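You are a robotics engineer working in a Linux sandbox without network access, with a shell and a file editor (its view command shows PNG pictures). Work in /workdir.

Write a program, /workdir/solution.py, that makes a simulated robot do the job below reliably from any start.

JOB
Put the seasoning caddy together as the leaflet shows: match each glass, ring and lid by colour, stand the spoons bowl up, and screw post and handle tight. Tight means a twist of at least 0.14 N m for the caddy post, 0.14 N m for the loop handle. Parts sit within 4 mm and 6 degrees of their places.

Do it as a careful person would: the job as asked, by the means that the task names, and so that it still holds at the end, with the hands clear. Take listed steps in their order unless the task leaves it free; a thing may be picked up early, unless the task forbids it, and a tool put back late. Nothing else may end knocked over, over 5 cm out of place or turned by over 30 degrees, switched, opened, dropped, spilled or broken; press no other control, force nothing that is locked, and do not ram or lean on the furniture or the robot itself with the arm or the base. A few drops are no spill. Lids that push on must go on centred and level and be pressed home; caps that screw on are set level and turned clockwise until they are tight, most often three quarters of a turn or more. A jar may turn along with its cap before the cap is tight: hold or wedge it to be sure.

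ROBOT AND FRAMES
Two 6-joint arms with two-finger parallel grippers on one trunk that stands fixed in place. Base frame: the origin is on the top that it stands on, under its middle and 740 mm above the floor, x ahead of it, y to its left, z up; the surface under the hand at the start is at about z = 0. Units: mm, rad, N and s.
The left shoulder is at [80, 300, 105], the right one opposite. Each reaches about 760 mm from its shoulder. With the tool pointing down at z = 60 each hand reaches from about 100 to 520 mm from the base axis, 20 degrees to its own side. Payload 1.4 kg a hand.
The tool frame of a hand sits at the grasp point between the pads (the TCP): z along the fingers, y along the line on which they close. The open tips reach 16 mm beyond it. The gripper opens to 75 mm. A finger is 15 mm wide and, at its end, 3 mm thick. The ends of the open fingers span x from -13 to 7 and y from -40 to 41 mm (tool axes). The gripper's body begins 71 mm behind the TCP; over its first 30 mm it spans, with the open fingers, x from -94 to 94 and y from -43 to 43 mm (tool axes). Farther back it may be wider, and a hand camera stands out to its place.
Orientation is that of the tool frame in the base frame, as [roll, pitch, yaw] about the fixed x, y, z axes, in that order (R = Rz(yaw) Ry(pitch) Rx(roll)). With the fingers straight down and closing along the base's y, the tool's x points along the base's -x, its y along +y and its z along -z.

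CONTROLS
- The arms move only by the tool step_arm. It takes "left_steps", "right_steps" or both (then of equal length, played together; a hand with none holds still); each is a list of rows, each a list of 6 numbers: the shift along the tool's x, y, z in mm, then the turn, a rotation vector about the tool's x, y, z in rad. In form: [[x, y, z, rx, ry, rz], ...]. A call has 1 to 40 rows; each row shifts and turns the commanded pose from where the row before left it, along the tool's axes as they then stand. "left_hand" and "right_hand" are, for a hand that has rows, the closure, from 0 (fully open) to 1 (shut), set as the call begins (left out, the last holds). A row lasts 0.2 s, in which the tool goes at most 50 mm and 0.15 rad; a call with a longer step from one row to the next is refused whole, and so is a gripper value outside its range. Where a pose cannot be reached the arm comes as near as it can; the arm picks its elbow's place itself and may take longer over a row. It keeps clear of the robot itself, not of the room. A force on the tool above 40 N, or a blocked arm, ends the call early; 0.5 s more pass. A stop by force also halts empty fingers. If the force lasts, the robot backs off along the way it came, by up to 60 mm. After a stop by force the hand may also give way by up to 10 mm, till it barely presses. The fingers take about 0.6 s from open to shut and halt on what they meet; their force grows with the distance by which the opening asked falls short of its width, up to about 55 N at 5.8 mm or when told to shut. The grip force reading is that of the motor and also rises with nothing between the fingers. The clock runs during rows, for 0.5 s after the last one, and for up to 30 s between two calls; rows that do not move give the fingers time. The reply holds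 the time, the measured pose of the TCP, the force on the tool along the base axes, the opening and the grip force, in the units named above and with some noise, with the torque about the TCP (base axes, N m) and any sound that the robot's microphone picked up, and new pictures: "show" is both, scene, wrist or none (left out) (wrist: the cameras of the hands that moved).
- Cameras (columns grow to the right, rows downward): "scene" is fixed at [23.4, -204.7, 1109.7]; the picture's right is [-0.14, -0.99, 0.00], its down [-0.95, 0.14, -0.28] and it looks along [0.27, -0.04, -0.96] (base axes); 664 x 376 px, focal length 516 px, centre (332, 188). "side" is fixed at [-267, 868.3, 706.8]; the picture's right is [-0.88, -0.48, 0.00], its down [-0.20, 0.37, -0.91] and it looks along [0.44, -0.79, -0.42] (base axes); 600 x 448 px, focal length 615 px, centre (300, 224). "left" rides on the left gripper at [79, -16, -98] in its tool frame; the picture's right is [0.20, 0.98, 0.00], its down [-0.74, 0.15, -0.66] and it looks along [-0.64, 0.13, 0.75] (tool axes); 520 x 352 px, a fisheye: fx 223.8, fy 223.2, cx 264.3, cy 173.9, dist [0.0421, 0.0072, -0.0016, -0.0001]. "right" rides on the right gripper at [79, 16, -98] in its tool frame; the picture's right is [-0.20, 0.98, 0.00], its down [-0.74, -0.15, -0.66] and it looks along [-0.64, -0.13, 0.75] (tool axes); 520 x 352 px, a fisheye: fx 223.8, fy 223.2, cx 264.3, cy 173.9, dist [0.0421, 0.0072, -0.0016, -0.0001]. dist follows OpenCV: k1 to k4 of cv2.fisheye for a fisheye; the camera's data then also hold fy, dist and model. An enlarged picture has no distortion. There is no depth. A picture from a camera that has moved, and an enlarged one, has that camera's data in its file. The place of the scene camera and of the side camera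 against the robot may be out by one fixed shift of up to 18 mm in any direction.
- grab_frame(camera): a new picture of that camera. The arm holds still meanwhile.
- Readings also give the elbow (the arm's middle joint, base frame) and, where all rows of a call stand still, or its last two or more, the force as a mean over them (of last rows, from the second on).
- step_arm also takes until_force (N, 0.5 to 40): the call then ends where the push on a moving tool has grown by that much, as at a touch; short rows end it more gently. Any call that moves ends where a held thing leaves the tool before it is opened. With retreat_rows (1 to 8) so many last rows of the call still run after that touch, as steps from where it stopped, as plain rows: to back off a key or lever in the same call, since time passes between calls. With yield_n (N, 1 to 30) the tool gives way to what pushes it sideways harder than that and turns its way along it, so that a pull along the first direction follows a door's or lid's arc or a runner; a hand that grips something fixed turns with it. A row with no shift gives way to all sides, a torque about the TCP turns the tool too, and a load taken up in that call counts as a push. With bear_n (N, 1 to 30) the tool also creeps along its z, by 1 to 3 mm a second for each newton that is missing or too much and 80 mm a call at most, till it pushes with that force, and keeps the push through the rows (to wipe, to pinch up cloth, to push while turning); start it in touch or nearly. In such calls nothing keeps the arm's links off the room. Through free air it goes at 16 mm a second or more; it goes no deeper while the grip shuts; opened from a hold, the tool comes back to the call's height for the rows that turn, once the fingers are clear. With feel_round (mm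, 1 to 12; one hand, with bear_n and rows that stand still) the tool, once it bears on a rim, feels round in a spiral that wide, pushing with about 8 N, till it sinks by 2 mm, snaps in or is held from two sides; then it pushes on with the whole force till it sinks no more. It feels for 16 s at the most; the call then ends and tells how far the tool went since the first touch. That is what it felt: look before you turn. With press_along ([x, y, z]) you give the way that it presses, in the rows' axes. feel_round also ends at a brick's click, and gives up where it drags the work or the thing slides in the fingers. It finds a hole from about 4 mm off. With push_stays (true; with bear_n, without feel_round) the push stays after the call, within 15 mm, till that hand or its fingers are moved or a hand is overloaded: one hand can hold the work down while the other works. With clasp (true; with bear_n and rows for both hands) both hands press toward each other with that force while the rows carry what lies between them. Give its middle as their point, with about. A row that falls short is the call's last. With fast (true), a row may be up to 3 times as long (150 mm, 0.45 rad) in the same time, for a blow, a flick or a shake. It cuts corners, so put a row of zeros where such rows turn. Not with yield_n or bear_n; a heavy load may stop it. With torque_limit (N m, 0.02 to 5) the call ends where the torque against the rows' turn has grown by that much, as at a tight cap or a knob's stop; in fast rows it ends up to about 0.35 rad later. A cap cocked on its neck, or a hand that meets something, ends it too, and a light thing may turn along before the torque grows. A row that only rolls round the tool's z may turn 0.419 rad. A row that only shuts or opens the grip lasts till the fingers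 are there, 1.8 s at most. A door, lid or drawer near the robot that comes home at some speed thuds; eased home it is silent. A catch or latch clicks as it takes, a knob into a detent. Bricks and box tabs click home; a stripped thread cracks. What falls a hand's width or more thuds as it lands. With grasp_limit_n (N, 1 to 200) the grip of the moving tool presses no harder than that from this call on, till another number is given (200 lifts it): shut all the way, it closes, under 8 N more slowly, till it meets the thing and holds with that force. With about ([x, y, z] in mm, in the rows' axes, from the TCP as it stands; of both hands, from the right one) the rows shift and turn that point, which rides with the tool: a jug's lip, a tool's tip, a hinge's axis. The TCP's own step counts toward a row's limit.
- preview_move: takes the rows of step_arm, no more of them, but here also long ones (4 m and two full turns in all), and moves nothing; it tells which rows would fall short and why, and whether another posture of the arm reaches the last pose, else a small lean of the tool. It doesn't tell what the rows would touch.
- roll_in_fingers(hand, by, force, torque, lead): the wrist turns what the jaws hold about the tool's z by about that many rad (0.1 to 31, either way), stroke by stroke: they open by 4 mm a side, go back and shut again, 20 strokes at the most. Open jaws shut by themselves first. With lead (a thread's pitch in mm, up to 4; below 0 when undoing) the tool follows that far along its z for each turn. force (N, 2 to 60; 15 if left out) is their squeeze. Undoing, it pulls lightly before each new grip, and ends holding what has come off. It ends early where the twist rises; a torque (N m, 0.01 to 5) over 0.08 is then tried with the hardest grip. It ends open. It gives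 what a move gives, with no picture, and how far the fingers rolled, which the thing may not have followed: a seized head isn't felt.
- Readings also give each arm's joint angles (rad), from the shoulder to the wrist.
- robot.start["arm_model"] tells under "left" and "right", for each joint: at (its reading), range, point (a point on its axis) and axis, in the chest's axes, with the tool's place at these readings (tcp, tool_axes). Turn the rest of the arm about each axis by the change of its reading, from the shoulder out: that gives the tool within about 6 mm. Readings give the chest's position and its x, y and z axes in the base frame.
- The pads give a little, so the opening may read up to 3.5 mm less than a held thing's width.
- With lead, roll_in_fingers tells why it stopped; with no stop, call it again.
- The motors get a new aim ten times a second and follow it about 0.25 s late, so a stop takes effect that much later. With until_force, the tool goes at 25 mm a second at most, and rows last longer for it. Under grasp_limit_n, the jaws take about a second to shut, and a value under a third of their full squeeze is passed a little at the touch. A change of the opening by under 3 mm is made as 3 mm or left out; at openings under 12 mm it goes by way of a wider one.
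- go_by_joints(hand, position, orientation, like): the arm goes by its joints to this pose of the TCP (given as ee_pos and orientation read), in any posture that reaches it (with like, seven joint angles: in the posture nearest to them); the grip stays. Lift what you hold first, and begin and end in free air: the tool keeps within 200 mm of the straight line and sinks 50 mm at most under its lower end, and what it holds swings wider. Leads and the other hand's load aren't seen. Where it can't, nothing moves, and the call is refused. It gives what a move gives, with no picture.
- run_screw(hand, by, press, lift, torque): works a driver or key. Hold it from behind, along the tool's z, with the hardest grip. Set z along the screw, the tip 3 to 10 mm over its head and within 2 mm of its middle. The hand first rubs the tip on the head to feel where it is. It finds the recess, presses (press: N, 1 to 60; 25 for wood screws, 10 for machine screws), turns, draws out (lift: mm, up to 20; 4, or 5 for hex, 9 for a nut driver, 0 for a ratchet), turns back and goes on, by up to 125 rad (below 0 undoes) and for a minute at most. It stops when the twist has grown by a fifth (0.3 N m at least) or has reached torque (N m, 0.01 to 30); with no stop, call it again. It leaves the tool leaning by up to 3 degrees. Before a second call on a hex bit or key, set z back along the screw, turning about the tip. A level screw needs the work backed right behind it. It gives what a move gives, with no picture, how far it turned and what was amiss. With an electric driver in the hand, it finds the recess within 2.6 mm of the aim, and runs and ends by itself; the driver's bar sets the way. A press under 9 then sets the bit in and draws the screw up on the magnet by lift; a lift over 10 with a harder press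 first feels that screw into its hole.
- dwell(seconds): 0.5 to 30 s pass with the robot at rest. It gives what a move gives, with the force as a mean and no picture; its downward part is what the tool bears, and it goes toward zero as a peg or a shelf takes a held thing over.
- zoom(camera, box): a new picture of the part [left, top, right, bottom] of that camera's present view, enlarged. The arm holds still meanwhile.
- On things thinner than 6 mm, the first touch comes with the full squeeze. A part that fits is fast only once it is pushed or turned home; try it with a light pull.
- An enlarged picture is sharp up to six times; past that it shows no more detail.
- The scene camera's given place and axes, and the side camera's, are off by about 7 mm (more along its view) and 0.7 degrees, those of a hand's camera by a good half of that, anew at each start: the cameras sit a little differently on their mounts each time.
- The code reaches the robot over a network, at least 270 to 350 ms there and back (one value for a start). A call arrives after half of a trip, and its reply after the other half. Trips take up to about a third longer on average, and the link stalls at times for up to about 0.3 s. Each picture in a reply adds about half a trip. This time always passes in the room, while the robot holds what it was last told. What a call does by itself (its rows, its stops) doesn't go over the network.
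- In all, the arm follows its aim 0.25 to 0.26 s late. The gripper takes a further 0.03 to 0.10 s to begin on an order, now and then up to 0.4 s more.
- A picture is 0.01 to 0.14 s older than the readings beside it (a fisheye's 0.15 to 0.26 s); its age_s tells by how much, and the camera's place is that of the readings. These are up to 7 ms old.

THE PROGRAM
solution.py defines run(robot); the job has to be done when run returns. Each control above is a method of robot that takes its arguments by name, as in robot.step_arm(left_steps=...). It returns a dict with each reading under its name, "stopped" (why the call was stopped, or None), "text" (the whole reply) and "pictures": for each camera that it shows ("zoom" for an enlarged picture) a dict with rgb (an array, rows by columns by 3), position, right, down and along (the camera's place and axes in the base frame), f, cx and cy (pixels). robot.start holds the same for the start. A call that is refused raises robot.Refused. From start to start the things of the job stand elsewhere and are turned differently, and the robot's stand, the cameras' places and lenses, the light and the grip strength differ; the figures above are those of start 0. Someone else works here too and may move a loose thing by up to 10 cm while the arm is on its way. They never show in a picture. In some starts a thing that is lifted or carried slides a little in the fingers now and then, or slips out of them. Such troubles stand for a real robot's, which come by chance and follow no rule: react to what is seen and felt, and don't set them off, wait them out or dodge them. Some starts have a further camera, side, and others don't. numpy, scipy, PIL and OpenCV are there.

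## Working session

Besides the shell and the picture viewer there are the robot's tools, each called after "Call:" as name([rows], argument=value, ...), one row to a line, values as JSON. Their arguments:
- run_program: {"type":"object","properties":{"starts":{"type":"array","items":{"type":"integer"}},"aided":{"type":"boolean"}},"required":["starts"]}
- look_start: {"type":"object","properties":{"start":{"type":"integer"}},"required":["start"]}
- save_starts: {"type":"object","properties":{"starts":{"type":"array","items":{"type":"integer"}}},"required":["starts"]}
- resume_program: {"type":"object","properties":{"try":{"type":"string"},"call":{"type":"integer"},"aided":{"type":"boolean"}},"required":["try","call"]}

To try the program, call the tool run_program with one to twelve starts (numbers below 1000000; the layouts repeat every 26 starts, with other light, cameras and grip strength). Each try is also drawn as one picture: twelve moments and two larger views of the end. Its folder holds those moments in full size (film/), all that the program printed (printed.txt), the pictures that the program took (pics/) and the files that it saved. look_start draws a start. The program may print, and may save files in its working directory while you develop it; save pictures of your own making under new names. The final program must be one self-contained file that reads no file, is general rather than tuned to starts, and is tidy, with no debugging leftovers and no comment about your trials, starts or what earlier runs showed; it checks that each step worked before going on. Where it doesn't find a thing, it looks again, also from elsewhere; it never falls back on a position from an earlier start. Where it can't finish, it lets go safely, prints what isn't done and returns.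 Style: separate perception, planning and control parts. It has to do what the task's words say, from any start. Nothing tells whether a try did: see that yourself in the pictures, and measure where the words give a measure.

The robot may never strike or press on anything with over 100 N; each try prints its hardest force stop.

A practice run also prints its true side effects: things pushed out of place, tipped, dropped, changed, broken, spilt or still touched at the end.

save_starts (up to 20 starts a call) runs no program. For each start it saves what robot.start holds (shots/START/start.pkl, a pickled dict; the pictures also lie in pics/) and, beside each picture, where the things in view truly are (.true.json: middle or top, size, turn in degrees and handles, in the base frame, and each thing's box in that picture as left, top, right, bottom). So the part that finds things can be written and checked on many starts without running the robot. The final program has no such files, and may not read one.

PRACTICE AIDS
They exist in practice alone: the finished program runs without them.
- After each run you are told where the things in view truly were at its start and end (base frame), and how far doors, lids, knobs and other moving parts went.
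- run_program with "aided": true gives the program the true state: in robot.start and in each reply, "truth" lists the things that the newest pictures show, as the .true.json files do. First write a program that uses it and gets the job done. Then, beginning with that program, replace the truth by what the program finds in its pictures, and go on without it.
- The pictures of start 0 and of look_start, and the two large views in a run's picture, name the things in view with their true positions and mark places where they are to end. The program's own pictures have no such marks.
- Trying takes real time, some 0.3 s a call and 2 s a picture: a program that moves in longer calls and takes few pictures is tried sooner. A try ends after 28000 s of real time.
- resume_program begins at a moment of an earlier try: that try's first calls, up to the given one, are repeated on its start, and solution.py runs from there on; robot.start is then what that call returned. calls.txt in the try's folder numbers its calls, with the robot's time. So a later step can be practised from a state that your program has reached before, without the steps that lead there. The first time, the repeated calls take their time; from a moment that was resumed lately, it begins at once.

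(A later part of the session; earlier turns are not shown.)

```bash
cd /workdir && cat src/40_world.py
```

```text
# ======================================================================================
# Perception: the joint estimate of things, arms and cameras
# ======================================================================================

def spread(across, up=None, slant=0.0, yaw=None):
    """Covariance of a pose from its scatter sideways, along z, in slant and about z."""
    up, yaw = across if up is None else up, slant if yaw is None else yaw
    return np.diag(np.square([across, across, up, slant, slant, yaw]) + 1e-10)


def resting(thing, pose, across, up, slant, yaw):
    """Covariance of a pose on the table from its scatter in the table's own directions."""
    carry = adjoint(inverse(pose) @ shift(*apply(pose, thing.shape.centre)[:2]))
    return carry @ spread(across, up, slant, yaw * bool(thing.yaw_range or is_lying(pose))) @ carry.T


def read_pose(reply, hand):
    pose = shift(*reply[f"{hand}_ee_pos"])
    pose[:3, :3] = Rotation.from_euler("xyz", reply[f"{hand}_orientation"]).as_matrix()
    return pose


def picture_pose(picture):
    pose = shift(*picture["position"])
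    axes = np.array([picture["right"], picture["down"], picture["along"]], float).T
    pose[:3, :3] = Rotation.from_matrix(axes).as_matrix()
    return pose


class Body:
    """Anything with an uncertain pose relative to a parent (None: the base frame)."""

    def __init__(self, name, shape=None, parent=None, local=np.eye(4)):
        self.name, self.shape, self.parent, self.local = name, shape, parent, local
        self.slot = None

    @property
    def pose(self):
        return self.local if self.parent is None else self.parent.pose @ self.local

    def sensitivity(self, size):
        """How the pose, in its own axes, depends on the errors of the whole estimate."""
        matrix = np.zeros((6, size))
        if self.parent is not None:
            matrix = adjoint(inverse(self.local)) @ self.parent.sensitivity(size)
        if self.slot is not None:
            matrix[:, self.slot] += np.eye(6)
        return matrix

    def correct(self, error):
        self.local = self.local @ twist(error)


class Tool:
    """A hand's true pose: its reading, corrected for joint offsets and for sag under weight."""

    OFFSET_SPREAD = np.array([1.5, 1.8, 2.0, 1.8, 1.5, 1.5]) * DEG
    SAG_SPREAD = np.array([0.01, 0.2, 0.35, 0.7, 0.6, 0.6]) * DEG

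    def __init__(self, hand, reading):
        self.kinematics, self.reading = KINEMATICS[hand], reading
        self.errors, self.payload, self.slot = np.zeros(12), 0.0, None
        self.joints_at_last_look = self.kinematics.joints(reading)

    def _deviation(self, joints):
        return self.errors[:6] + self.errors[6:] * self.kinematics.weight_torques(joints, self.payload)

    @property
    def pose(self):
        joints = self.kinematics.joints(self.reading)
        return self.kinematics.tool(joints + self._deviation(joints))

    def reading_for(self, pose):
        """What the arm reads when the tool truly is at this pose."""
        joints = self.kinematics.joints(pose)
        return self.kinematics.tool(joints - self._deviation(joints - self._deviation(joints)))

    def sensitivity(self, size):
        joints = self.kinematics.joints(self.reading)
        points, directions, tool = self.kinematics.axes(joints + self._deviation(joints))
        jacobian = np.c_[np.cross(directions, tool[:3, 3] - points) @ tool[:3, :3],
                         directions @ tool[:3, :3]].T
        matrix = np.zeros((6, size))
        matrix[:, self.slot] = np.c_[
            jacobian, jacobian * self.kinematics.weight_torques(joints, self.payload)]
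        return matrix

    def correct(self, error):
        self.errors = self.errors + error


class Estimate:
    """Extended Kalman filter over the errors of all tools, cameras and things."""

    def __init__(self):
        self.members, self.covariance = [], np.zeros((0, 0))

    def add(self, member, covariance):
        size = len(self.covariance)
        member.slot = slice(size, size + len(covariance))
        self.covariance = np.pad(self.covariance, (0, len(covariance)))
        self.covariance[member.slot, member.slot] = covariance
        self.members.append(member)
        return member

    def loosen(self, member, covariance):
        self.covariance[member.slot, member.slot] += covariance

    def put(self, body, parent, local, covariance):
        """Forgets what was known of a body's pose and starts anew."""
        body.parent, body.local = parent, local
        self.covariance[body.slot, :] = self.covariance[:, body.slot] = 0
        self.loosen(body, covariance)

    def hand_over(self, body, parent):
        """Lets a body ride on another parent from now on, where it is."""
        local, matrix = self.relative(body, parent)
        change = np.eye(len(self.covariance))
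        change[body.slot] = matrix
        self.covariance = change @ self.covariance @ change.T
        body.parent, body.local = parent, local

    def relative(self, body, other):
        """A body's pose in the axes of another, and how it depends on the errors."""
        size = len(self.covariance)
        if other is None:
            return body.pose, body.sensitivity(size)
        pose = inverse(other.pose) @ body.pose
        return pose, body.sensitivity(size) - adjoint(inverse(pose)) @ other.sensitivity(size)

    def expect(self, body, other):
        """A body's pose as a camera should see it, and its covariance, which allows for the
        flaws of the models."""
        pose, matrix = self.relative(body, other)
        sight, distance = np.r_[inverse(pose)[:3, 3], 0, 0, 0], norm(pose[:3, 3])
        flaws = 0.003**2 * np.outer(sight, sight) + spread(0.0007 * distance,
                                                           slant=0.001 * DEG * distance)
        return pose, matrix @ self.covariance @ matrix.T + flaws

    def _weigh(self, body, other, fit, covariance):
        """Best step from the expected pose, its covariance, and how likely the fit was."""
        offset = step_between(self.relative(body, other)[0], fit.pose)
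        pull = fit.pull + fit.information @ offset
        after = np.linalg.inv(np.linalg.inv(covariance) + fit.information)
        volume = np.linalg.slogdet(np.eye(6) + covariance @ fit.information)[1]
        return after @ pull, after, 0.5 * (pull @ after @ pull - volume)

    def likelihood(self, body, other, fit, extra):
        """Log-likelihood of a fit if the relative pose were less certain by extra."""
        return self._weigh(body, other, fit, self.expect(body, other)[1] + extra)[2]

    def take_in(self, body, other, fit):
        expected, covariance = self.expect(body, other)
        step, after, _ = self._weigh(body, other, fit, covariance)
        gain = self.covariance @ self.relative(body, other)[1].T @ np.linalg.inv(covariance)
        errors = gain @ step
        for member in self.members:
            member.correct(errors[member.slot])
        self.covariance = self.covariance - gain @ (covariance - after) @ gain.T
        self.covariance = (self.covariance + self.covariance.T) / 2


ON_TABLE = spread(1.0, 0.0, 0.0, 1.5 * DEG)
IN_HOLE = spread(0.3, 0.3, 0.6 * DEG, 2 * DEG)


class Thing(Body):
    """A thing of the job. yaw_range spans the turns about z in which it is sought (0: it is
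    round), quality is the least share of its edges that counts as seeing it, and lying is its
    slant when it has fallen over.

    found tells that it has a place, sure that nothing speaks against that place, and play how
    it can shift on its parent when it is disturbed."""

    def __init__(self, name, shape, yaw_range=0.0, mass=0.0, quality=0.45, lying=None):
        super().__init__(name, shape)
        self.yaw_range, self.mass, self.quality, self.lying = yaw_range, mass, quality, lying
        self.found, self.sure, self.play = False, False, ON_TABLE

    @property
    def held(self):
        return isinstance(self.parent, Tool)

    def chain(self):
        """This thing and all things that it rests on."""
        return [self] + (self.parent.chain() if isinstance(self.parent, Thing) else [])

    def lying_pose(self):
        """Its pose when it lies on the table, with its middle over the origin."""
        pose = turn("x", self.lying) @ shift(*-self.shape.centre)
        return shift(z=-apply(pose, self.shape.points)[:, 2].min()) @ pose

    def rest_poses(self):
        """The ways in which it may be found on the table."""
        yaws = np.arange(-self.yaw_range / 2, self.yaw_range / 2 + 1e-3, 10 * DEG)
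        poses = list(turn("z", yaw_of(self.pose) + yaws))
        if self.lying:
            poses += list(turn("z", np.arange(36) * 10 * DEG) @ self.lying_pose())
        return poses


class World:
    """Looks with the cameras and keeps the estimate of where everything is."""

    WORK_AREA, STRAY = (30, 640, -760, 580), 220
    DISTURBANCES = ((0.0, 0.0), (1.5, -4.0), (6.0, -8.0))

    def __init__(self, robot):
        self.robot, self.estimate = robot, Estimate()
        self.tools, self.cameras, self.mounts, self.lenses, self.tones = {}, {}, {}, {}, {}
        self.openings = {hand: robot.start[f"{hand}_opening"] for hand in HANDS}
        for name in (*HANDS, "scene"):
            picture = robot.start["pictures"][name]
            self.lenses[name], self.tones[name] = Lens.of(picture), table_tone(picture["rgb"])
            if name == "scene":
                camera = Body(name, None, None, picture_pose(picture))
                self.cameras[name] = self.estimate.add(camera, spread(14, 18, 0.7 * DEG))
                continue
            tool = self.tools[name] = self.estimate.add(
                Tool(name, read_pose(robot.start, name)),
                np.diag(np.r_[Tool.OFFSET_SPREAD, Tool.SAG_SPREAD]**2))
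            self.mounts[name] = inverse(tool.reading) @ picture_pose(picture)
            self.cameras[name] = self.estimate.add(Body(name, None, tool, self.mounts[name]),
                                                   spread(3.5, slant=0.35 * DEG))
        self.things, self.clutter = [], 0.0
        self.enlargement = int(np.clip(round(
            self.cameras["scene"].pose[2, 3] / self.lenses["scene"].focal[0] / 1.1), 2, 4))
        self.foot = self._new("foot", FOOT)
        self.frame = self._new("ring frame", FRAME, 2 * math.pi, 0.1)
        self.rack = self._new("spoon rack", RACK, math.pi)
        self.stand = self._new("stand", STAND, math.pi)
        self.leaflet = self._new("leaflet", LEAFLET, 120 * DEG, quality=0.3)
        self.lids = {name: self._new(f"{name} lid", lid_shape(colour), 0, 0.02, 0.5)
                     for name, colour in COLOURS.items()}
        self.glasses = {name: self._new(f"{name} glass", glass_shape(colour), 0, 0.2, 0.35)
                        for name, colour in COLOURS.items()}
        self.post = self._new("post", POST, 0, 0.1, 0.4, 90 * DEG)
        self.handle = self._new("loop handle", HANDLE, math.pi, 0.06, 0.4, 97 * DEG)
        self.spoons = [self._new(f"spoon {k + 1}", SPOON, math.pi, 0.01, 0.35, 90 * DEG)
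                       for k in range(4)]

    def _new(self, *details, **more):
        self.things.append(self.estimate.add(Thing(*details, **more), spread(0)))
        return self.things[-1]

    def put(self, thing, parent, local, covariance, play):
        self.estimate.put(thing, parent, local, covariance)
        thing.play, thing.found, thing.sure = play, True, True

    # ---- pictures ---------------------------------------------------------------------

    def _view(self, name, picture):
        if name in HANDS:
            tool = self.tools[name]
            tool.reading = picture_pose(picture) @ inverse(self.mounts[name])
            joints = tool.kinematics.joints(tool.reading)
            travel = np.minimum(np.abs(joints - tool.joints_at_last_look), 1.0)
            tool.joints_at_last_look = joints
            drift = (0.025 * DEG)**2 + (0.15 * DEG)**2 * travel
            self.estimate.loosen(tool, np.diag(np.r_[drift, np.zeros(6)]))
        return View(picture["rgb"], Lens.of(picture), table_tone(picture["rgb"], self.tones[name]))

    def wide_view(self, hand):
        return self._view(hand, self.robot.grab_frame(camera=hand)["pictures"][hand])

    def close_view(self, hand, bodies):
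        """An enlarged picture that takes in the bodies wherever they may well be."""
        lens, pixels = self.lenses[hand], []
        for body in bodies:
            pose, covariance = self.estimate.expect(body, self.cameras[hand])
            slack = 10 + 2.5 * math.sqrt(np.trace(covariance[:3, :3]))
            points = apply(pose, body.shape.points)
            pixels += [lens.project(points + slack * np.array(way)) for way in
                       ((1, 0, 0), (-1, 0, 0), (0, 1, 0), (0, -1, 0))]
        pixels = np.clip(np.vstack(pixels), 0, lens.size)
        middle = (pixels.min(axis=0) + pixels.max(axis=0)) / 2
        half = np.clip(np.ptp(pixels, axis=0).max() / 2, 85, 150)
        middle = np.clip(middle, half, lens.size - half)
        area = [int(value) for value in (*(middle - half), *(middle + half))]
        return self._view(hand, self.robot.zoom(camera=hand, box=area)["pictures"]["zoom"])

    def scene_view(self):
        """The scene camera's picture, made sharper over the work area by enlarged tiles."""
        area = self.WORK_AREA
        picture = self.robot.grab_frame(camera="scene")["pictures"]["scene"]
        lens, camera, factor = Lens.of(picture), self.cameras["scene"].pose, self.enlargement
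        mosaic = cv2.resize(picture["rgb"], None, fx=factor, fy=factor, interpolation=cv2.INTER_CUBIC)
        sharp = Lens(lens.focal * factor, lens.centre * factor, lens.size * factor)
        places = np.mgrid[area[0]:area[1]:30, area[2]:area[3]:30, 0:1].reshape(3, -1).T
        pixels = lens.project(apply(inverse(camera), places))
        pixels, tile = pixels[lens.shows(pixels)], lens.size // factor
        origin = pixels.min(axis=0).astype(int) if len(pixels) else 0
        for cell in np.unique((pixels - origin) // tile, axis=0):
            corner = np.minimum(origin + cell * tile, lens.size - tile)
            zoom = self.robot.zoom(camera="scene", box=[int(v) for v in (*corner, *(corner + tile))])
            paste_tile(mosaic, sharp, zoom["pictures"]["zoom"])
        return View(mosaic, sharp, table_tone(picture["rgb"]))

    def _scene(self, name, things):
        """The things and the camera's own hand, as (shape, pose in camera axes) pairs."""
        to_camera = inverse(self.cameras[name].pose)
        others = [(thing.shape, to_camera @ thing.pose) for thing in things if thing.found]
        if name in HANDS:
            tool = inverse(self.cameras[name].local)
            others += [(fingers_shape(self.openings[name]), tool), (PALM, tool)]
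        return others

    # ---- measuring --------------------------------------------------------------------

    def calibrate_camera(self, hand):
        """Finds how the hand's camera sits on its mount from the outline of the fingers."""
        camera = self.cameras[hand]
        fingers = Body("fingers", fingers_shape(self.openings[hand]), self.tools[hand])
        view = self.close_view(hand, [fingers])
        pose, covariance = self.estimate.expect(fingers, camera)
        fit = fit_shape(view, fingers.shape, pose, covariance, [(PALM, pose)])
        if fit.quality > 0.3:
            self.estimate.take_in(fingers, camera, fit)
        return fit.quality > 0.3

    def _disturbance(self, name, view, thing):
        """What may have shifted since it was last seen, each with its play, and the covariance
        that a disturbance of that size adds to the view of a thing."""
        matrix = self.estimate.relative(thing, self.cameras[name])[1]
        loose = [(member, member.play) for member in thing.chain()]
        if name in HANDS and thing.chain()[-1].parent is not self.tools[name]:
            loose.append((self.tools[name], np.diag([(0.06 * DEG)**2] * 6 + [0] * 6)))
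        loose = [(member, play) for member, play in loose if member not in view.settled]
        return loose, sum(matrix[:, m.slot] @ play @ matrix[:, m.slot].T for m, play in loose)

    def measure(self, name, view, thing):
        """Fits a thing near where it is expected; tells whether it is there."""
        camera = self.cameras[name]
        others = self._scene(name, [other for other in self.things if other is not thing])
        pose, covariance = self.estimate.expect(thing, camera)
        loose, extra = self._disturbance(name, view, thing)
        fit = fit_shape(view, thing.shape, pose, covariance + 0.8**2 * extra, others)
        if loose and fit.quality < thing.quality + 0.25:
            wider = fit_shape(view, thing.shape, pose, covariance + 5**2 * extra, others)
            fit = wider if wider.quality > fit.quality + 0.05 else fit
        if fit.quality < thing.quality:
            return False
        size = max(self.DISTURBANCES, key=lambda case: case[1] + self.estimate.likelihood(
            thing, camera, fit, case[0]**2 * extra))[0]
        for member, play in loose:
            self.estimate.loosen(member, size**2 * play)
            view.settled.add(member)
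        self.estimate.take_in(thing, camera, fit)
        thing.sure = True
        return True

    def look(self, hand, *things):
        """Takes one picture and tells for each thing whether it is where it was expected."""
        view = self.close_view(hand, things)
        return [self.measure(hand, view, thing) for thing in things]

    def search(self, name, view, thing):
        """Seeks a thing on the table: round its last place or, if it has none, anywhere."""
        camera, area = self.cameras[name], self.WORK_AREA
        if thing.found:
            x, y = thing.pose[:2, 3]
            area = (x - self.STRAY, x + self.STRAY, y - self.STRAY, y + self.STRAY)
        known = [other for other in self.things if other.sure and thing not in other.chain()]
        others = self._scene(name, known)
        fresh = view.without(others[:len(known)], self.clutter if name == "scene" and thing.found else 0.0)
        best, best_score, place = None, thing.quality + 0.3, None
        for candidate in colour_candidates(fresh, camera.pose, thing.shape, thing.rest_poses(), area, 4):
            pose = inverse(camera.pose) @ candidate
            sight = np.r_[inverse(pose)[:3, 3] * 0.008, 0, 0, 0]
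            covariance = np.outer(sight, sight) + resting(
                thing, candidate, max(5, thing.shape.radius / 10), 1, 0.5 * DEG, 7 * DEG)
            fit = fit_shape(view, thing.shape, pose, covariance, others)
            score = fit.quality + min(colour_agreement(fresh, thing.shape, fit.pose, others), 0.5)
            overlap = min((shape.distance(apply(inverse(other) @ fit.pose, thing.shape.points)).min()
                           for shape, other in others), default=0.0)
            if fit.quality > thing.quality and score > best_score and overlap > -6:
                best, best_score, place = fit, score, candidate
            if best_score > 1.2:
                break
        if best is not None:
            uneven = 1.0 * (thing.lying is not None)
            self.put(thing, None, place, resting(thing, place, 60, 0.15 + uneven, (0.1 + uneven) * DEG, 0.5),
                     ON_TABLE + resting(thing, place, uneven, uneven, uneven * DEG, 0))
            self.estimate.take_in(thing, camera, best)
            if thing is self.frame.parent:
                self.estimate.loosen(self.frame, spread(0, yaw=12 * DEG))
        return best is not None

    def missing(self):
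        return [thing for thing in self.things if not thing.sure and not thing.held]

    def seek(self, name, view):
        """Searches a picture for all that is missing. The small parts come on their holders."""
        for thing in self.missing():
            if thing.found or not thing.lying:
                self.search(name, view, thing)
        if self.stand.found and not self.post.found:
            far = math.copysign(STAND_PLACE, self.stand.pose[0, 0])
            for thing, place in ((self.post, -far), (self.handle, far)):
                self.put(thing, self.stand, shift(place, 0, STAND_TOP) @ turn("z", math.pi / 2),
                         spread(2.5, 0.4, 0.3 * DEG, 3 * DEG if thing.yaw_range else 0), ON_TABLE)
        if self.rack.found and not self.spoons[0].found:
            for spoon, place in zip(self.spoons, RACK_HOLES):
                self.put(spoon, self.rack, shift(place, 0, RACK_FLOOR) @ turn("z", math.pi / 2),
                         spread(1.5, 0.4, 3 * DEG, 6 * DEG), IN_HOLE)

    def survey(self):
        """Checks all that stands on the table with the scene camera, and seeks what is missing."""
        view, first = self.scene_view(), not any(thing.found for thing in self.things)
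        for thing in self.things:
            if thing.sure and thing.parent is None:
                thing.sure = self.measure("scene", view, thing)
        self.seek("scene", view)
        if first:
            rest = view.without(self._scene("scene", self.things)).maps[MIRROR]
            self.clutter = cv2.dilate(cv2.erode(rest, np.ones((9, 9))), np.ones((19, 19)))

    # ---- gripping and letting go ------------------------------------------------------

    def gripped(self, hand, thing, aligns):
        """The fingers have shut on a thing: it is now midway between them and along their pads.
        With aligns, they have also turned it square to themselves."""
        tool = self.tools[hand]
        local = inverse(tool.pose) @ thing.pose
        axis = unit(local[:3, 2] * [1, 0, 1])
        pinch = apply(local, [0, 0, (GRIP_POINT - local[:3, 3]) @ local[:3, 2]]) * [1, 0, 1]
        origin = pinch - axis * ((GRIP_POINT - local[:3, 3]) @ local[:3, 2])
        axes = np.c_[np.cross([0, 1, 0], axis), [0, 1, 0], axis]
        yaw = yaw_of(axes.T @ local[:3, :3])
        local[:3, :3], local[:3, 3] = axes, origin
        local = local @ turn("z", round(yaw / (math.pi / 2)) * math.pi / 2 if aligns else yaw)
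        carry = adjoint(inverse(local) @ shift(*pinch))
        known, play = (carry @ np.diag(np.square(scatter)) @ carry.T + spread(0, yaw=yaw_scatter)
                       for scatter, yaw_scatter in (
                           ([0.8, 0.3, 0.8, 0.5 * DEG, 1.5 * DEG, 0], 1.5 * DEG * bool(thing.yaw_range)),
                           ([0.8, 0.1, 1.2, 0.3 * DEG, 1.5 * DEG, 0], 0.5 * DEG * bool(thing.yaw_range))))
        self.put(thing, tool, local, known, play)
        tool.payload = thing.mass

    def let_go(self, hand, thing, seat):
        """The fingers have opened: the thing is expected to have settled into its seat."""
        self.estimate.hand_over(thing, seat.base)
        if seat.base is None:
            thing.play = spread(1.0, slant=1.5 * DEG)
            self.estimate.loosen(thing, thing.play)
        else:
            proud = np.clip(thing.local[2, 3] - seat.place[2], 0, THREAD_START) * seat.threaded
            self.put(thing, seat.base, shift(*seat.place) @ shift(z=proud) @ turn("z", yaw_of(thing.local)),
                     2 * seat.play, seat.play)
        self.tools[hand].payload = 0.0

    def lose(self, hand, thing, seat):
        """A thing has slipped out of the fingers: into its seat, if it was over it, or onto the table."""
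        x, y = thing.pose[:2, 3]
        over_seat = seat is not None and norm(seat.position[:2] - [x, y]) < 10
        local = (shift(*seat.place) @ turn("z", yaw_of(thing.pose) - yaw_of(seat.base.pose)) if over_seat
                 else shift(x, y) @ turn("z", yaw_of(thing.pose)))
        self.put(thing, seat.base if over_seat else None, local,
                 spread(2.0, 3.0, 3 * DEG, 10 * DEG * bool(thing.yaw_range)),
                 seat.play if over_seat else ON_TABLE)
        self.tools[hand].payload, thing.sure = 0.0, False

    def screwed(self, thing, angle):
        """A thing on a thread has been turned clockwise by this angle."""
        thing.local = thing.local @ shift(z=-THREAD_PITCH * angle / (2 * math.pi)) @ turn("z", -angle)
        self.estimate.loosen(thing, spread(0.1, 0.3, 0.1 * DEG, 4 * DEG * bool(thing.yaw_range)))
        self.estimate.loosen(self.foot, spread(0.5, 0))
        self.estimate.loosen(self.frame, spread(0, yaw=0.5 * DEG))
```

```bash
cd /workdir && cat src/50_plan.py
```

```text
# ======================================================================================
# Planning: clearance, grasps and routes
# ======================================================================================

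JOINT_MARGIN, LOWEST_GRIP = 2.5 * DEG, 9.0


def column(*steps):
    """A stack of cylinders, each given by its radius and the height of its top."""
    bottoms = [0] + [top for _, top in steps]
    corners = [corner for (radius, top), bottom in zip(steps, bottoms)
               for corner in ((radius, bottom), (radius, top))]
    return Lathe([(*corner, HAND) for corner in [(0, 0), *corners, (0, bottoms[-1])]])


# The room that the robot keeps free round its trunk and round the base of each arm.
ROBOT_PARTS = [(Shape(column((58, 60), (35, 600))), np.eye(4))] + [
    (Shape(column((69, 118), (42, 220)), box(64, 224, 63, HAND)), shift(3) @ shift(*arm.base[:2]))
    for arm in KINEMATICS.values()]


def hand_spheres(opening):
    """Centres (tool axes) and radii of spheres that fill the fingers, palm, wrist and camera."""
    spheres, table = [], np.array(FINGER[::-1], float)
    for z in (14.5, 10, 5, -1, -8, -16, -25, -34, -43, -52):
        near, far, thick, thin = (np.interp(z, table[:, 0], values) for values in table.T[1:])
        for share in np.linspace(0, 1, 2 + int((near - far) / 11)):
            radius = (thick + share * (thin - thick)) / 2
            x = near - radius + share * (far - near + 2 * radius)
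            spheres += [(x, side * (opening / 2 + radius), z, radius) for side in (-1, 1)]
    spheres += [(x, y, -79, 12) for x in np.linspace(-83, -3, 6) for y in np.linspace(-32, 32, 5)]
    spheres += [(x, y, -62, 9) for x in np.linspace(-84, -2, 6)
                for y in np.linspace(-1, 1, 4) * max(opening / 2 + 16, 23)]
    spheres += [(-44, 0, z, 36) for z in (-105, -135, -165)] + [(-82, 0, -98, 20)]
    spheres += [(x, 0, -112, 14) for x in (5, 25, 45, 62)] + [(85, y, -105, 21) for y in (-16, 16)]
    spheres = np.array(spheres, float)
    return spheres[:, :3], spheres[:, 3]


def gaps(centres, radii, obstacles, enough=40.0):
    """For each row of spheres, the least gap to the obstacles, up to enough."""
    gap = np.full(centres.shape[:-1], enough)
    radii = np.broadcast_to(radii, gap.shape)
    for shape, pose in obstacles:
        near = norm(centres - apply(pose, shape.centre)) < shape.radius + radii + enough
        if near.any():
            distance = shape.distance(apply(inverse(pose), centres[near])) - radii[near]
            gap[near] = np.minimum(gap[near], distance)
    return gap.min(axis=-1)


def heading_of(tool):
    return np.arctan2(-tool[..., 0, 1], tool[..., 1, 1])


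def tilt_of(tool):
    return np.arctan2(-tool[..., 2, 0], -tool[..., 2, 2])


def grip_pose(place, heading, tilt):
    """Tool pose that has the finger ends at a place."""
    return shift(*place) @ attitude(heading, tilt) @ shift(*-GRIP_POINT)


@dataclass
class Grip:
    """A way to take a part: at which height on its axis, how wide it is there, and, unless
    it is round, along which direction of its own the hand heads."""
    height: float
    width: float
    direction: float = None
    penalty: float = 0.0

    @property
    def pick_opening(self):
        return min(75.0, self.width + 22)

    @property
    def release_opening(self):
        return min(75.0, self.width + 9)

    def place(self, pose):
        """Where the finger ends go for a part at this pose."""
        return np.maximum(apply(pose, [0, 0, self.height]), [-np.inf, -np.inf, LOWEST_GRIP])

    def overhang(self, part, pose):
        """How far a part at this pose stands up between the fingers."""
        return apply(pose, part.shape.points)[:, 2].max() - self.place(pose)[2]

    def headings(self, pose):
        """The two headings that suit a part at this pose, or None if all do."""
        if is_lying(pose):
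            return math.atan2(pose[1, 2], pose[0, 2]) + np.array([0, math.pi])
        return None if self.direction is None else yaw_of(pose) + self.direction + np.array([0, math.pi])


@dataclass
class Seat:
    """Where a part belongs: its place on a base (None: the table), how deep it goes in, its play
    there, what to look at to find the place, and how closely the part has to be lined up with it.
    It is pushed home with a force or let go for the last of the way, the drop."""
    base: Thing
    place: tuple
    depth: float
    play: np.ndarray
    landmarks: tuple
    tolerance: float = 0.9
    push: float = 5.0
    drop: float = 0.0
    threaded: bool = False
    attitude: np.ndarray = None

    @property
    def position(self):
        return np.array(self.place, float) if self.base is None else apply(self.base.pose, self.place)

    def pose(self, spin=0.0, height=0.0):
        """The part's pose on the seat, turned and raised; without an attitude it is upright."""
        rest = np.eye(4) if self.attitude is None else self.attitude
        return shift(*self.position + [0, 0, height]) @ turn("z", spin) @ rest

    def holds(self, part):
        """Whether the part has been seen to sit here; on a thread it may yet stand proud."""
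        offset = part.pose[:3, 3] - self.position
        return (part.sure and part.parent is self.base and norm(offset[:2]) < 3.5
                and -4.0 < offset[2] < 2.5 + THREAD_START * self.threaded
                and slant_of(part.pose) < 5.5 * DEG)

    def spin_cost(self, spin):
        return 8 * wrap(spin)**2 * (self.attitude is not None)

    def lifts(self):
        """Heights over the seat through which the hand has to bring the part straight down."""
        return np.linspace(self.drop, max(self.depth + 10, self.drop + 30), 4)


@dataclass
class Pick:
    """How one hand is to take a part."""
    hand: str
    grip: Grip
    heading: float
    tilt: float
    cost: float = 0.0


@dataclass
class Swing:
    """The range of headings through which a hand can turn a part, clockwise from first to last,
    and how it can come down on the part and rise from it."""
    tilt: float
    first: float
    last: float
    entry: Pick


class Planner:
    """Judges tool poses by reach and clearance in the world as it is estimated."""

    TILT_STEP = 5 * DEG
    TILTS = np.arange(-11, 19) * TILT_STEP
    SPINS = np.arange(-18, 18) * 10 * DEG

    def __init__(self, world):
        self.world = world

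    def obstacles(self, *without):
        """All that stands about, apart from things in a hand."""
        return [(thing.shape, thing.pose) for thing in self.world.things
                if thing.found and thing not in without and thing.chain()[-1].parent is None]

    def joints(self, hand, poses):
        """Joint angles as the arm would read them."""
        return KINEMATICS[hand].joints(poses) - self.world.tools[hand].errors[:6]

    def reach(self, hand, poses):
        return KINEMATICS[hand].margin(self.joints(hand, poses))

    def within_limits(self, hand, poses):
        """The poses, with the wrist swung out and drawn in as far as the limits demand."""
        kinematics = KINEMATICS[hand]
        joints = kinematics.limited(kinematics.tool(self.joints(hand, poses)), 0.8 * JOINT_MARGIN)
        return kinematics.tool(joints + self.world.tools[hand].errors[:6])

    def clearance(self, hand, poses, opening, obstacles, load=None):
        """Least gap of hand, forearm and load (a thing in the hand) at each of the tool poses.
        The robot keeps clear of itself by its readings, so that gap is reckoned from these too."""
        kinematics = KINEMATICS[hand]
        centres, radii = hand_spheres(opening)
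        may_touch_table = 10.0 * (centres[:, 2] > 0)
        if load is not None:
            centres = np.vstack([centres, apply(load.local, load.shape.points[::2])])
        radii = np.r_[radii, np.full(len(centres) - len(radii), 2.0), [42] * 5]

        def spheres(joints):
            links = kinematics.links(joints)
            elbow, wrist, knuckle = (links[k][..., :3, 3] for k in (2, 3, 4))
            arm = [wrist + share * (elbow - wrist) for share in (0, 0.2, 0.4)]
            arm += [(knuckle + wrist) / 2, knuckle + 45 * links[3][..., :3, 0]]
            return np.concatenate([apply(links[-1], centres), np.stack(arm, axis=-2)], axis=-2)

        true, read = spheres(kinematics.joints(poses)), spheres(self.joints(hand, poses))
        table = true[..., 2] - radii + np.pad(may_touch_table, (0, len(radii) - len(may_touch_table)))
        own = np.minimum(gaps(read, radii, ROBOT_PARTS, 22.0), gaps(true, radii, ROBOT_PARTS, 16.0) + 6)
        return np.min([table.min(axis=-1), gaps(true, radii, obstacles), 2 * own - 2], axis=0)

    def costs(self, hand, poses, opening, lifts, obstacles, own=(), margin=JOINT_MARGIN):
        """Cost of each tool pose, from which the hand has to rise by the lifts and should be able
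        to rise farther. own are the obstacles that the open fingers may pass closely."""
        raised = shift(z=np.reshape(lifts, (-1,) + (1,) * (poses.ndim - 2))) @ poses
        reach = self.reach(hand, raised).min(axis=0)
        usable, gap = reach > margin, np.zeros(reach.shape)
        for level in raised:
            if usable.any():
                here = self.clearance(hand, level[usable], opening, obstacles)
                gap[usable] = np.minimum(here, np.where(gap[usable] > 0, gap[usable], np.inf))
                usable &= gap > 1.0
        if own and usable.any():
            gap[usable] = np.minimum(gap[usable], self.clearance(hand, poses[usable], opening + 30, own) + 4)
        roll = self.joints(hand, poses)[..., 5]
        cramped = np.maximum(margin - self.reach(hand, shift(z=45) @ raised[-1]), 0)
        cost = (30 / np.maximum(gap, 0.1) + 8 * DEG / np.maximum(reach, 1e-3) + 12 * cramped
                + 0.5 * roll**2 + 4 * (tilt_of(poses) - 15 * DEG)**2)
        return np.where(usable & (gap > 1.0), cost, np.inf)

    def headings(self, hand, place):
        return KINEMATICS[hand].bearing(place) + np.arange(-11, 12) * 10 * DEG

    def stances(self, hand, place, headings, *details):
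        """Cost of each tilt (rows) and heading (columns) for having the finger ends at a place."""
        return self.costs(hand, grip_pose(place, headings[None], self.TILTS[:, None]), *details)

    # ---- picking and placing ----------------------------------------------------------

    def pick(self, part, pose, grips, seat, tried=()):
        """The best way to take a part at this pose so that the same hand can bring it to a seat,
        or None. Ways that were tried before are shunned."""
        obstacles, best = self.obstacles(part), None
        righting = slant_of(pose) - slant_of(seat.pose())
        for hand, grip in itertools.product(HANDS, grips):
            source, target = grip.place(pose), grip.place(seat.pose())
            headings, ends = grip.headings(pose), self.headings(hand, target)
            headings = self.headings(hand, source) if headings is None else headings
            lifts = np.linspace(0, min(grip.overhang(part, pose) + 12, 40), 3)
            taking = self.stances(hand, source, headings, grip.pick_opening, lifts, obstacles,
                                  [(part.shape, pose)])
            if not np.isfinite(taking).any():
                continue
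            placing = self.stances(hand, target, ends, grip.release_opening, seat.lifts(), obstacles)
            for row, index in np.argwhere(np.isfinite(taking)):
                heading, tilt = headings[index], self.TILTS[row]
                leaning = math.cos(heading - math.atan2(pose[1, 2], pose[0, 2]))
                later = row + round(leaning * righting / self.TILT_STEP)
                if not 0 <= later < len(self.TILTS):
                    continue
                spins = ends - heading - yaw_of(seat.pose() @ inverse(pose))
                cost = taking[row, index] + (placing[later] + seat.spin_cost(spins)).min() + grip.penalty
                cost += sum(5 * math.exp(-(wrap(heading - old.heading)**2 + (tilt - old.tilt)**2) / 0.2)
                            for old in tried if old.hand == hand)
                if cost < (np.inf if best is None else best.cost):
                    best = Pick(hand, grip, heading, tilt, cost)
        return best

    def spin(self, hand, load, grip, seat):
        """The best turn about the vertical at which to seat the load, or None."""
        costs = self.costs(hand, seat.pose(self.SPINS) @ inverse(load.local), grip.release_opening,
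                           seat.lifts(), self.obstacles(), margin=0.3 * JOINT_MARGIN)
        costs = costs + seat.spin_cost(self.SPINS)
        return self.SPINS[costs.argmin()] if np.isfinite(costs.min()) else None

    def table_seats(self, part):
        """Free spots on the table where a part can rest as it does now, the handiest first."""
        spots = np.mgrid[190:390:40, -360:361:40, 20:21].reshape(3, -1).T.astype(float)
        room = gaps(spots[:, None], part.shape.radius, self.obstacles(part) + ROBOT_PARTS, 70.0)
        out = np.min([norm(spots[:, :2] - arm.base[:2]) for arm in KINEMATICS.values()], axis=0)
        worth = room - 0.2 * np.abs(out - 270) - 0.05 * norm(spots - part.pose[:3, 3])
        worth[room < 20] = -np.inf
        lying = part.lying and (part.shape is SPOON or slant_of(part.pose) > 45 * DEG)
        while np.isfinite(worth.max()):
            spot = spots[worth.argmax()] * [1, 1, 0]
            worth[norm(spots[:, :2] - spot[:2]) < 110] = -np.inf
            for spin in np.arange(4) * math.pi / 2 if lying else (None,):
                yield Seat(None, tuple(spot), 0.0, ON_TABLE, (), tolerance=5.0,
                           attitude=None if spin is None else turn("z", spin) @ part.lying_pose())

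    def detour(self, part, grips, seat, tried):
        """A way to take a part to a spot on the table from which it can go on to its seat."""
        for spot in itertools.islice(self.table_seats(part), 12):
            if self.pick(part, spot.pose(), grips, seat) is not None:
                first = self.pick(part, part.pose, grips, spot, tried)
                if first is not None:
                    return first, spot
        raise Trouble(f"no hand can bring the {part.name} to its place")

    def swing(self, part, grips, nearby):
        """The best way to turn a seated part; a hand that is nearby is preferred."""
        obstacles, best, best_worth = self.obstacles(part), None, -np.inf
        loose = Grip(grips[0].height, max(grip.width for grip in grips))
        place, is_round = loose.place(part.pose), grips[0].direction is None
        for hand in HANDS:
            headings = self.headings(hand, place)
            entries = self.stances(hand, place, headings, loose.pick_opening, (0, 20, 45, 65), obstacles)
            row, index = np.unravel_index(entries.argmin(), entries.shape)
            entry = Pick(hand, loose, headings[index], self.TILTS[row], entries.min())
            turning = self.stances(hand, place, headings, loose.pick_opening, (-6, 6), obstacles)
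            for tilt, usable in zip(self.TILTS, np.isfinite(turning + entry.cost)):
                run = np.flatnonzero(usable)
                for run in np.split(run, np.flatnonzero(np.diff(run) > 1) + 1) if usable[index] else ():
                    sweep = headings[run[-1]] - headings[run[0]]
                    used = min(sweep if is_round else (sweep + 1e-6) // (math.pi / 2) * math.pi / 2, math.pi)
                    worth = used + 0.3 * (sweep - used) - 1.5 * (abs(tilt) + tilt**2) + 0.25 * (hand in nearby)
                    if index in run and used > 40 * DEG and worth > best_worth:
                        middle = (headings[run[-1]] + headings[run[0]]) / 2
                        best, best_worth = Swing(tilt, middle + used / 2, middle - used / 2, entry), worth
        if best is None:
            raise Trouble(f"no hand can turn the {part.name}")
        return best

    # ---- routes -----------------------------------------------------------------------

    @staticmethod
    def _sweep(hand, start, end, height, radius, veer):
        """Poses that rise from start, swing round the arm's base at a height, keeping within a
        range of radii, and come down to end; and how far along the way each of them is.
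        With veer, the path runs that far to the side between its ends."""
        kinematics, corners = KINEMATICS[hand], []
        for pose in (start, end):
            bearing = kinematics.bearing(pose[:3, 3])
            corners.append([bearing, norm(pose[:2, 3] - kinematics.base[:2]), pose[2, 3],
                            bearing + wrap(heading_of(pose) - bearing)])
        (bearing_a, out_a, z_a, heading_a), (bearing_b, out_b, z_b, heading_b) = corners
        high_a, high_b = max(z_a, height), max(z_b, height)
        stops = np.array([(0, out_a, z_a, 0), (0, out_a, min(high_a, z_a + 30), 0),
                          (0, np.clip(out_a, *radius), high_a, veer), (1, np.clip(out_b, *radius), high_b, veer),
                          (1, out_b, min(high_b, z_b + 30), 0), (1, out_b, z_b, 0)])
        swing = abs(bearing_b - bearing_a) * max(out_a, out_b) + 200 * abs(heading_b - heading_a)
        tilting = step_between(start, turn("z", heading_a - heading_b) @ end) * [0, 0, 0, 1, 1, 1]
        length = np.r_[0, np.cumsum(norm(np.diff(stops, axis=0) * [swing + 200 * norm(tilting), 1, 1, 1]))]
        along = np.unique(np.r_[np.linspace(0, length[-1], 2 + int(length[-1] / 15)), length])
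        share, out, z, aside = (np.interp(along, length, values) for values in stops.T)
        bearing = bearing_a + share * (bearing_b - bearing_a) + aside / out
        poses = turn("z", share * (heading_b - heading_a)) @ start @ twist(np.outer(share, tilting))
        poses[:, :3, 3] = np.c_[kinematics.base[0] + out * np.cos(bearing),
                                kinematics.base[1] + out * np.sin(bearing), z]
        return poses, along

    def route(self, hand, start, end, load=None, wanted=25.0):
        """The lowest path that keeps well clear and does not tip a filled load."""
        obstacles, opening = self.obstacles(), self.world.openings[hand]
        at_start, at_end = self.clearance(hand, np.array([start, end]), opening, obstacles, load)
        least_reach = min(1 * DEG, self.reach(hand, np.array([start, end])).min() - 0.1 * DEG)
        best, best_lack, lowest = None, 0.7 * wanted, min(start[2, 3], end[2, 3])
        for veer, height in itertools.product((0, -70, 70, -140, 140), np.arange(lowest, max(320, lowest + 1), 20)):
            effort = 0.02 * (height - lowest) + 5.0 * bool(veer) + 0.01 * abs(veer)
            for radius in ((0, 800), (0, 420), (0, 330), (230, 800), (0, 240)):
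                if best_lack <= effort:
                    break
                poses, along = self._sweep(hand, start, end, height, radius, veer)
                poses[1:-1] = self.within_limits(hand, poses[1:-1])
                tipped = load in self.world.glasses.values() and (
                    (poses[1:] @ load.local)[:, 2, 2].min() < math.cos(12 * DEG))
                if tipped or self.reach(hand, poses).min() < least_reach:
                    continue
                allowed = np.minimum(at_start + 0.3 * along, at_end + 0.3 * (along[-1] - along)) - 1
                gap = self.clearance(hand, poses, opening, obstacles, load)
                lack = max(0.0, (np.minimum(allowed, wanted) - gap).max()) + effort
                if lack < best_lack and gap.min() > min(at_start, at_end, 8) - 3:
                    best, best_lack = poses, lack
        if best is None:
            raise Trouble(f"no clear way for the {hand} arm")
        return best

    def clearest(self, hand, poses, opening, load=None):
        """The first of these poses that leaves ample room, or else the roomiest."""
        poses = self.within_limits(hand, poses)
        gap = self.clearance(hand, poses, opening, self.obstacles(), load)
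        gap[self.reach(hand, poses) < 1 * DEG] = -np.inf
        return poses[(np.minimum(gap, 22) - 0.3 * np.arange(len(gap))).argmax()]

    def lookout(self, hand, pose, opening, distance):
        """A clear pose drawn back from this one, from which the camera sees the same place."""
        shares = np.array([0.7, 0.5, 0.3, 0.0, 0.0])
        lifts = distance * np.array([0.5, 0.65, 0.8, 1.0, 0.4])
        return self.clearest(hand, shift(z=lifts) @ pose @ shift(z=-distance * shares), opening)

    def hover(self, hand, load, seat, spin):
        """A clear pose for the load a little over its seat, out from the middle of the caddy."""
        outward = (seat.position - self.world.foot.pose[:3, 3]) * [1, 1, 0]
        outward = outward / max(norm(outward), 40.0)
        offsets = [out * outward + [0, 0, seat.depth + up] for up in (24, 40, 60) for out in (0, 9, 18)]
        poses = shift(*np.transpose(offsets)) @ seat.pose(spin) @ inverse(load.local)
        return self.clearest(hand, poses, self.world.openings[hand], load)

    def rise(self, hand, pose, load):
        """A path straight up until hand and load are in the clear."""
        poses = self.within_limits(hand, shift(z=np.arange(10, 111, 10)) @ pose)
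        gap = self.clearance(hand, poses, self.world.openings[hand], self.obstacles(), load)
        return poses[:3 + np.minimum(gap[2:], 20).argmax()]

    def aside(self, hand, pose, load):
        """A pose at this height, as far round from the caddy as the table goes."""
        base = KINEMATICS[hand].base
        swing = wrap(KINEMATICS[hand].sign * -40 * DEG - KINEMATICS[hand].bearing(pose[:3, 3]))
        pose = shift(*base) @ turn("z", swing) @ shift(*-base) @ pose
        return self.clearest(hand, shift(z=np.arange(0, 100, 20)) @ pose, self.world.openings[hand], load)

    def overviews(self, hand):
        """Clear tool poses from which the hand's camera sees the whole caddy, from two sides."""
        place = self.world.foot.pose[:3, 3]
        for side in (-1, 1):
            heading = KINEMATICS[hand].bearing(place) + side * 35 * DEG
            poses = shift(*place) @ turn("z", heading) @ shift(-130, 0, np.arange(190, 280, 20))
            yield self.clearest(hand, poses @ attitude(0.0, 20 * DEG), 75.0)

    @staticmethod
    def parking(hand):
        side = -KINEMATICS[hand].sign
        return shift(60, 600 * side, 230) @ attitude(side * math.pi / 2, 25 * DEG)

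    @staticmethod
    def viewpoints(hand):
        """Tool poses from which the hand's camera overlooks its part of the table."""
        base, side = KINEMATICS[hand].base, -KINEMATICS[hand].sign
        bearings = side * np.array([45, 0, -45]) * DEG
        return shift(base[0] + 260 * np.cos(bearings), base[1] + 260 * np.sin(bearings), 220) @ attitude(
            bearings, 15 * DEG)
```

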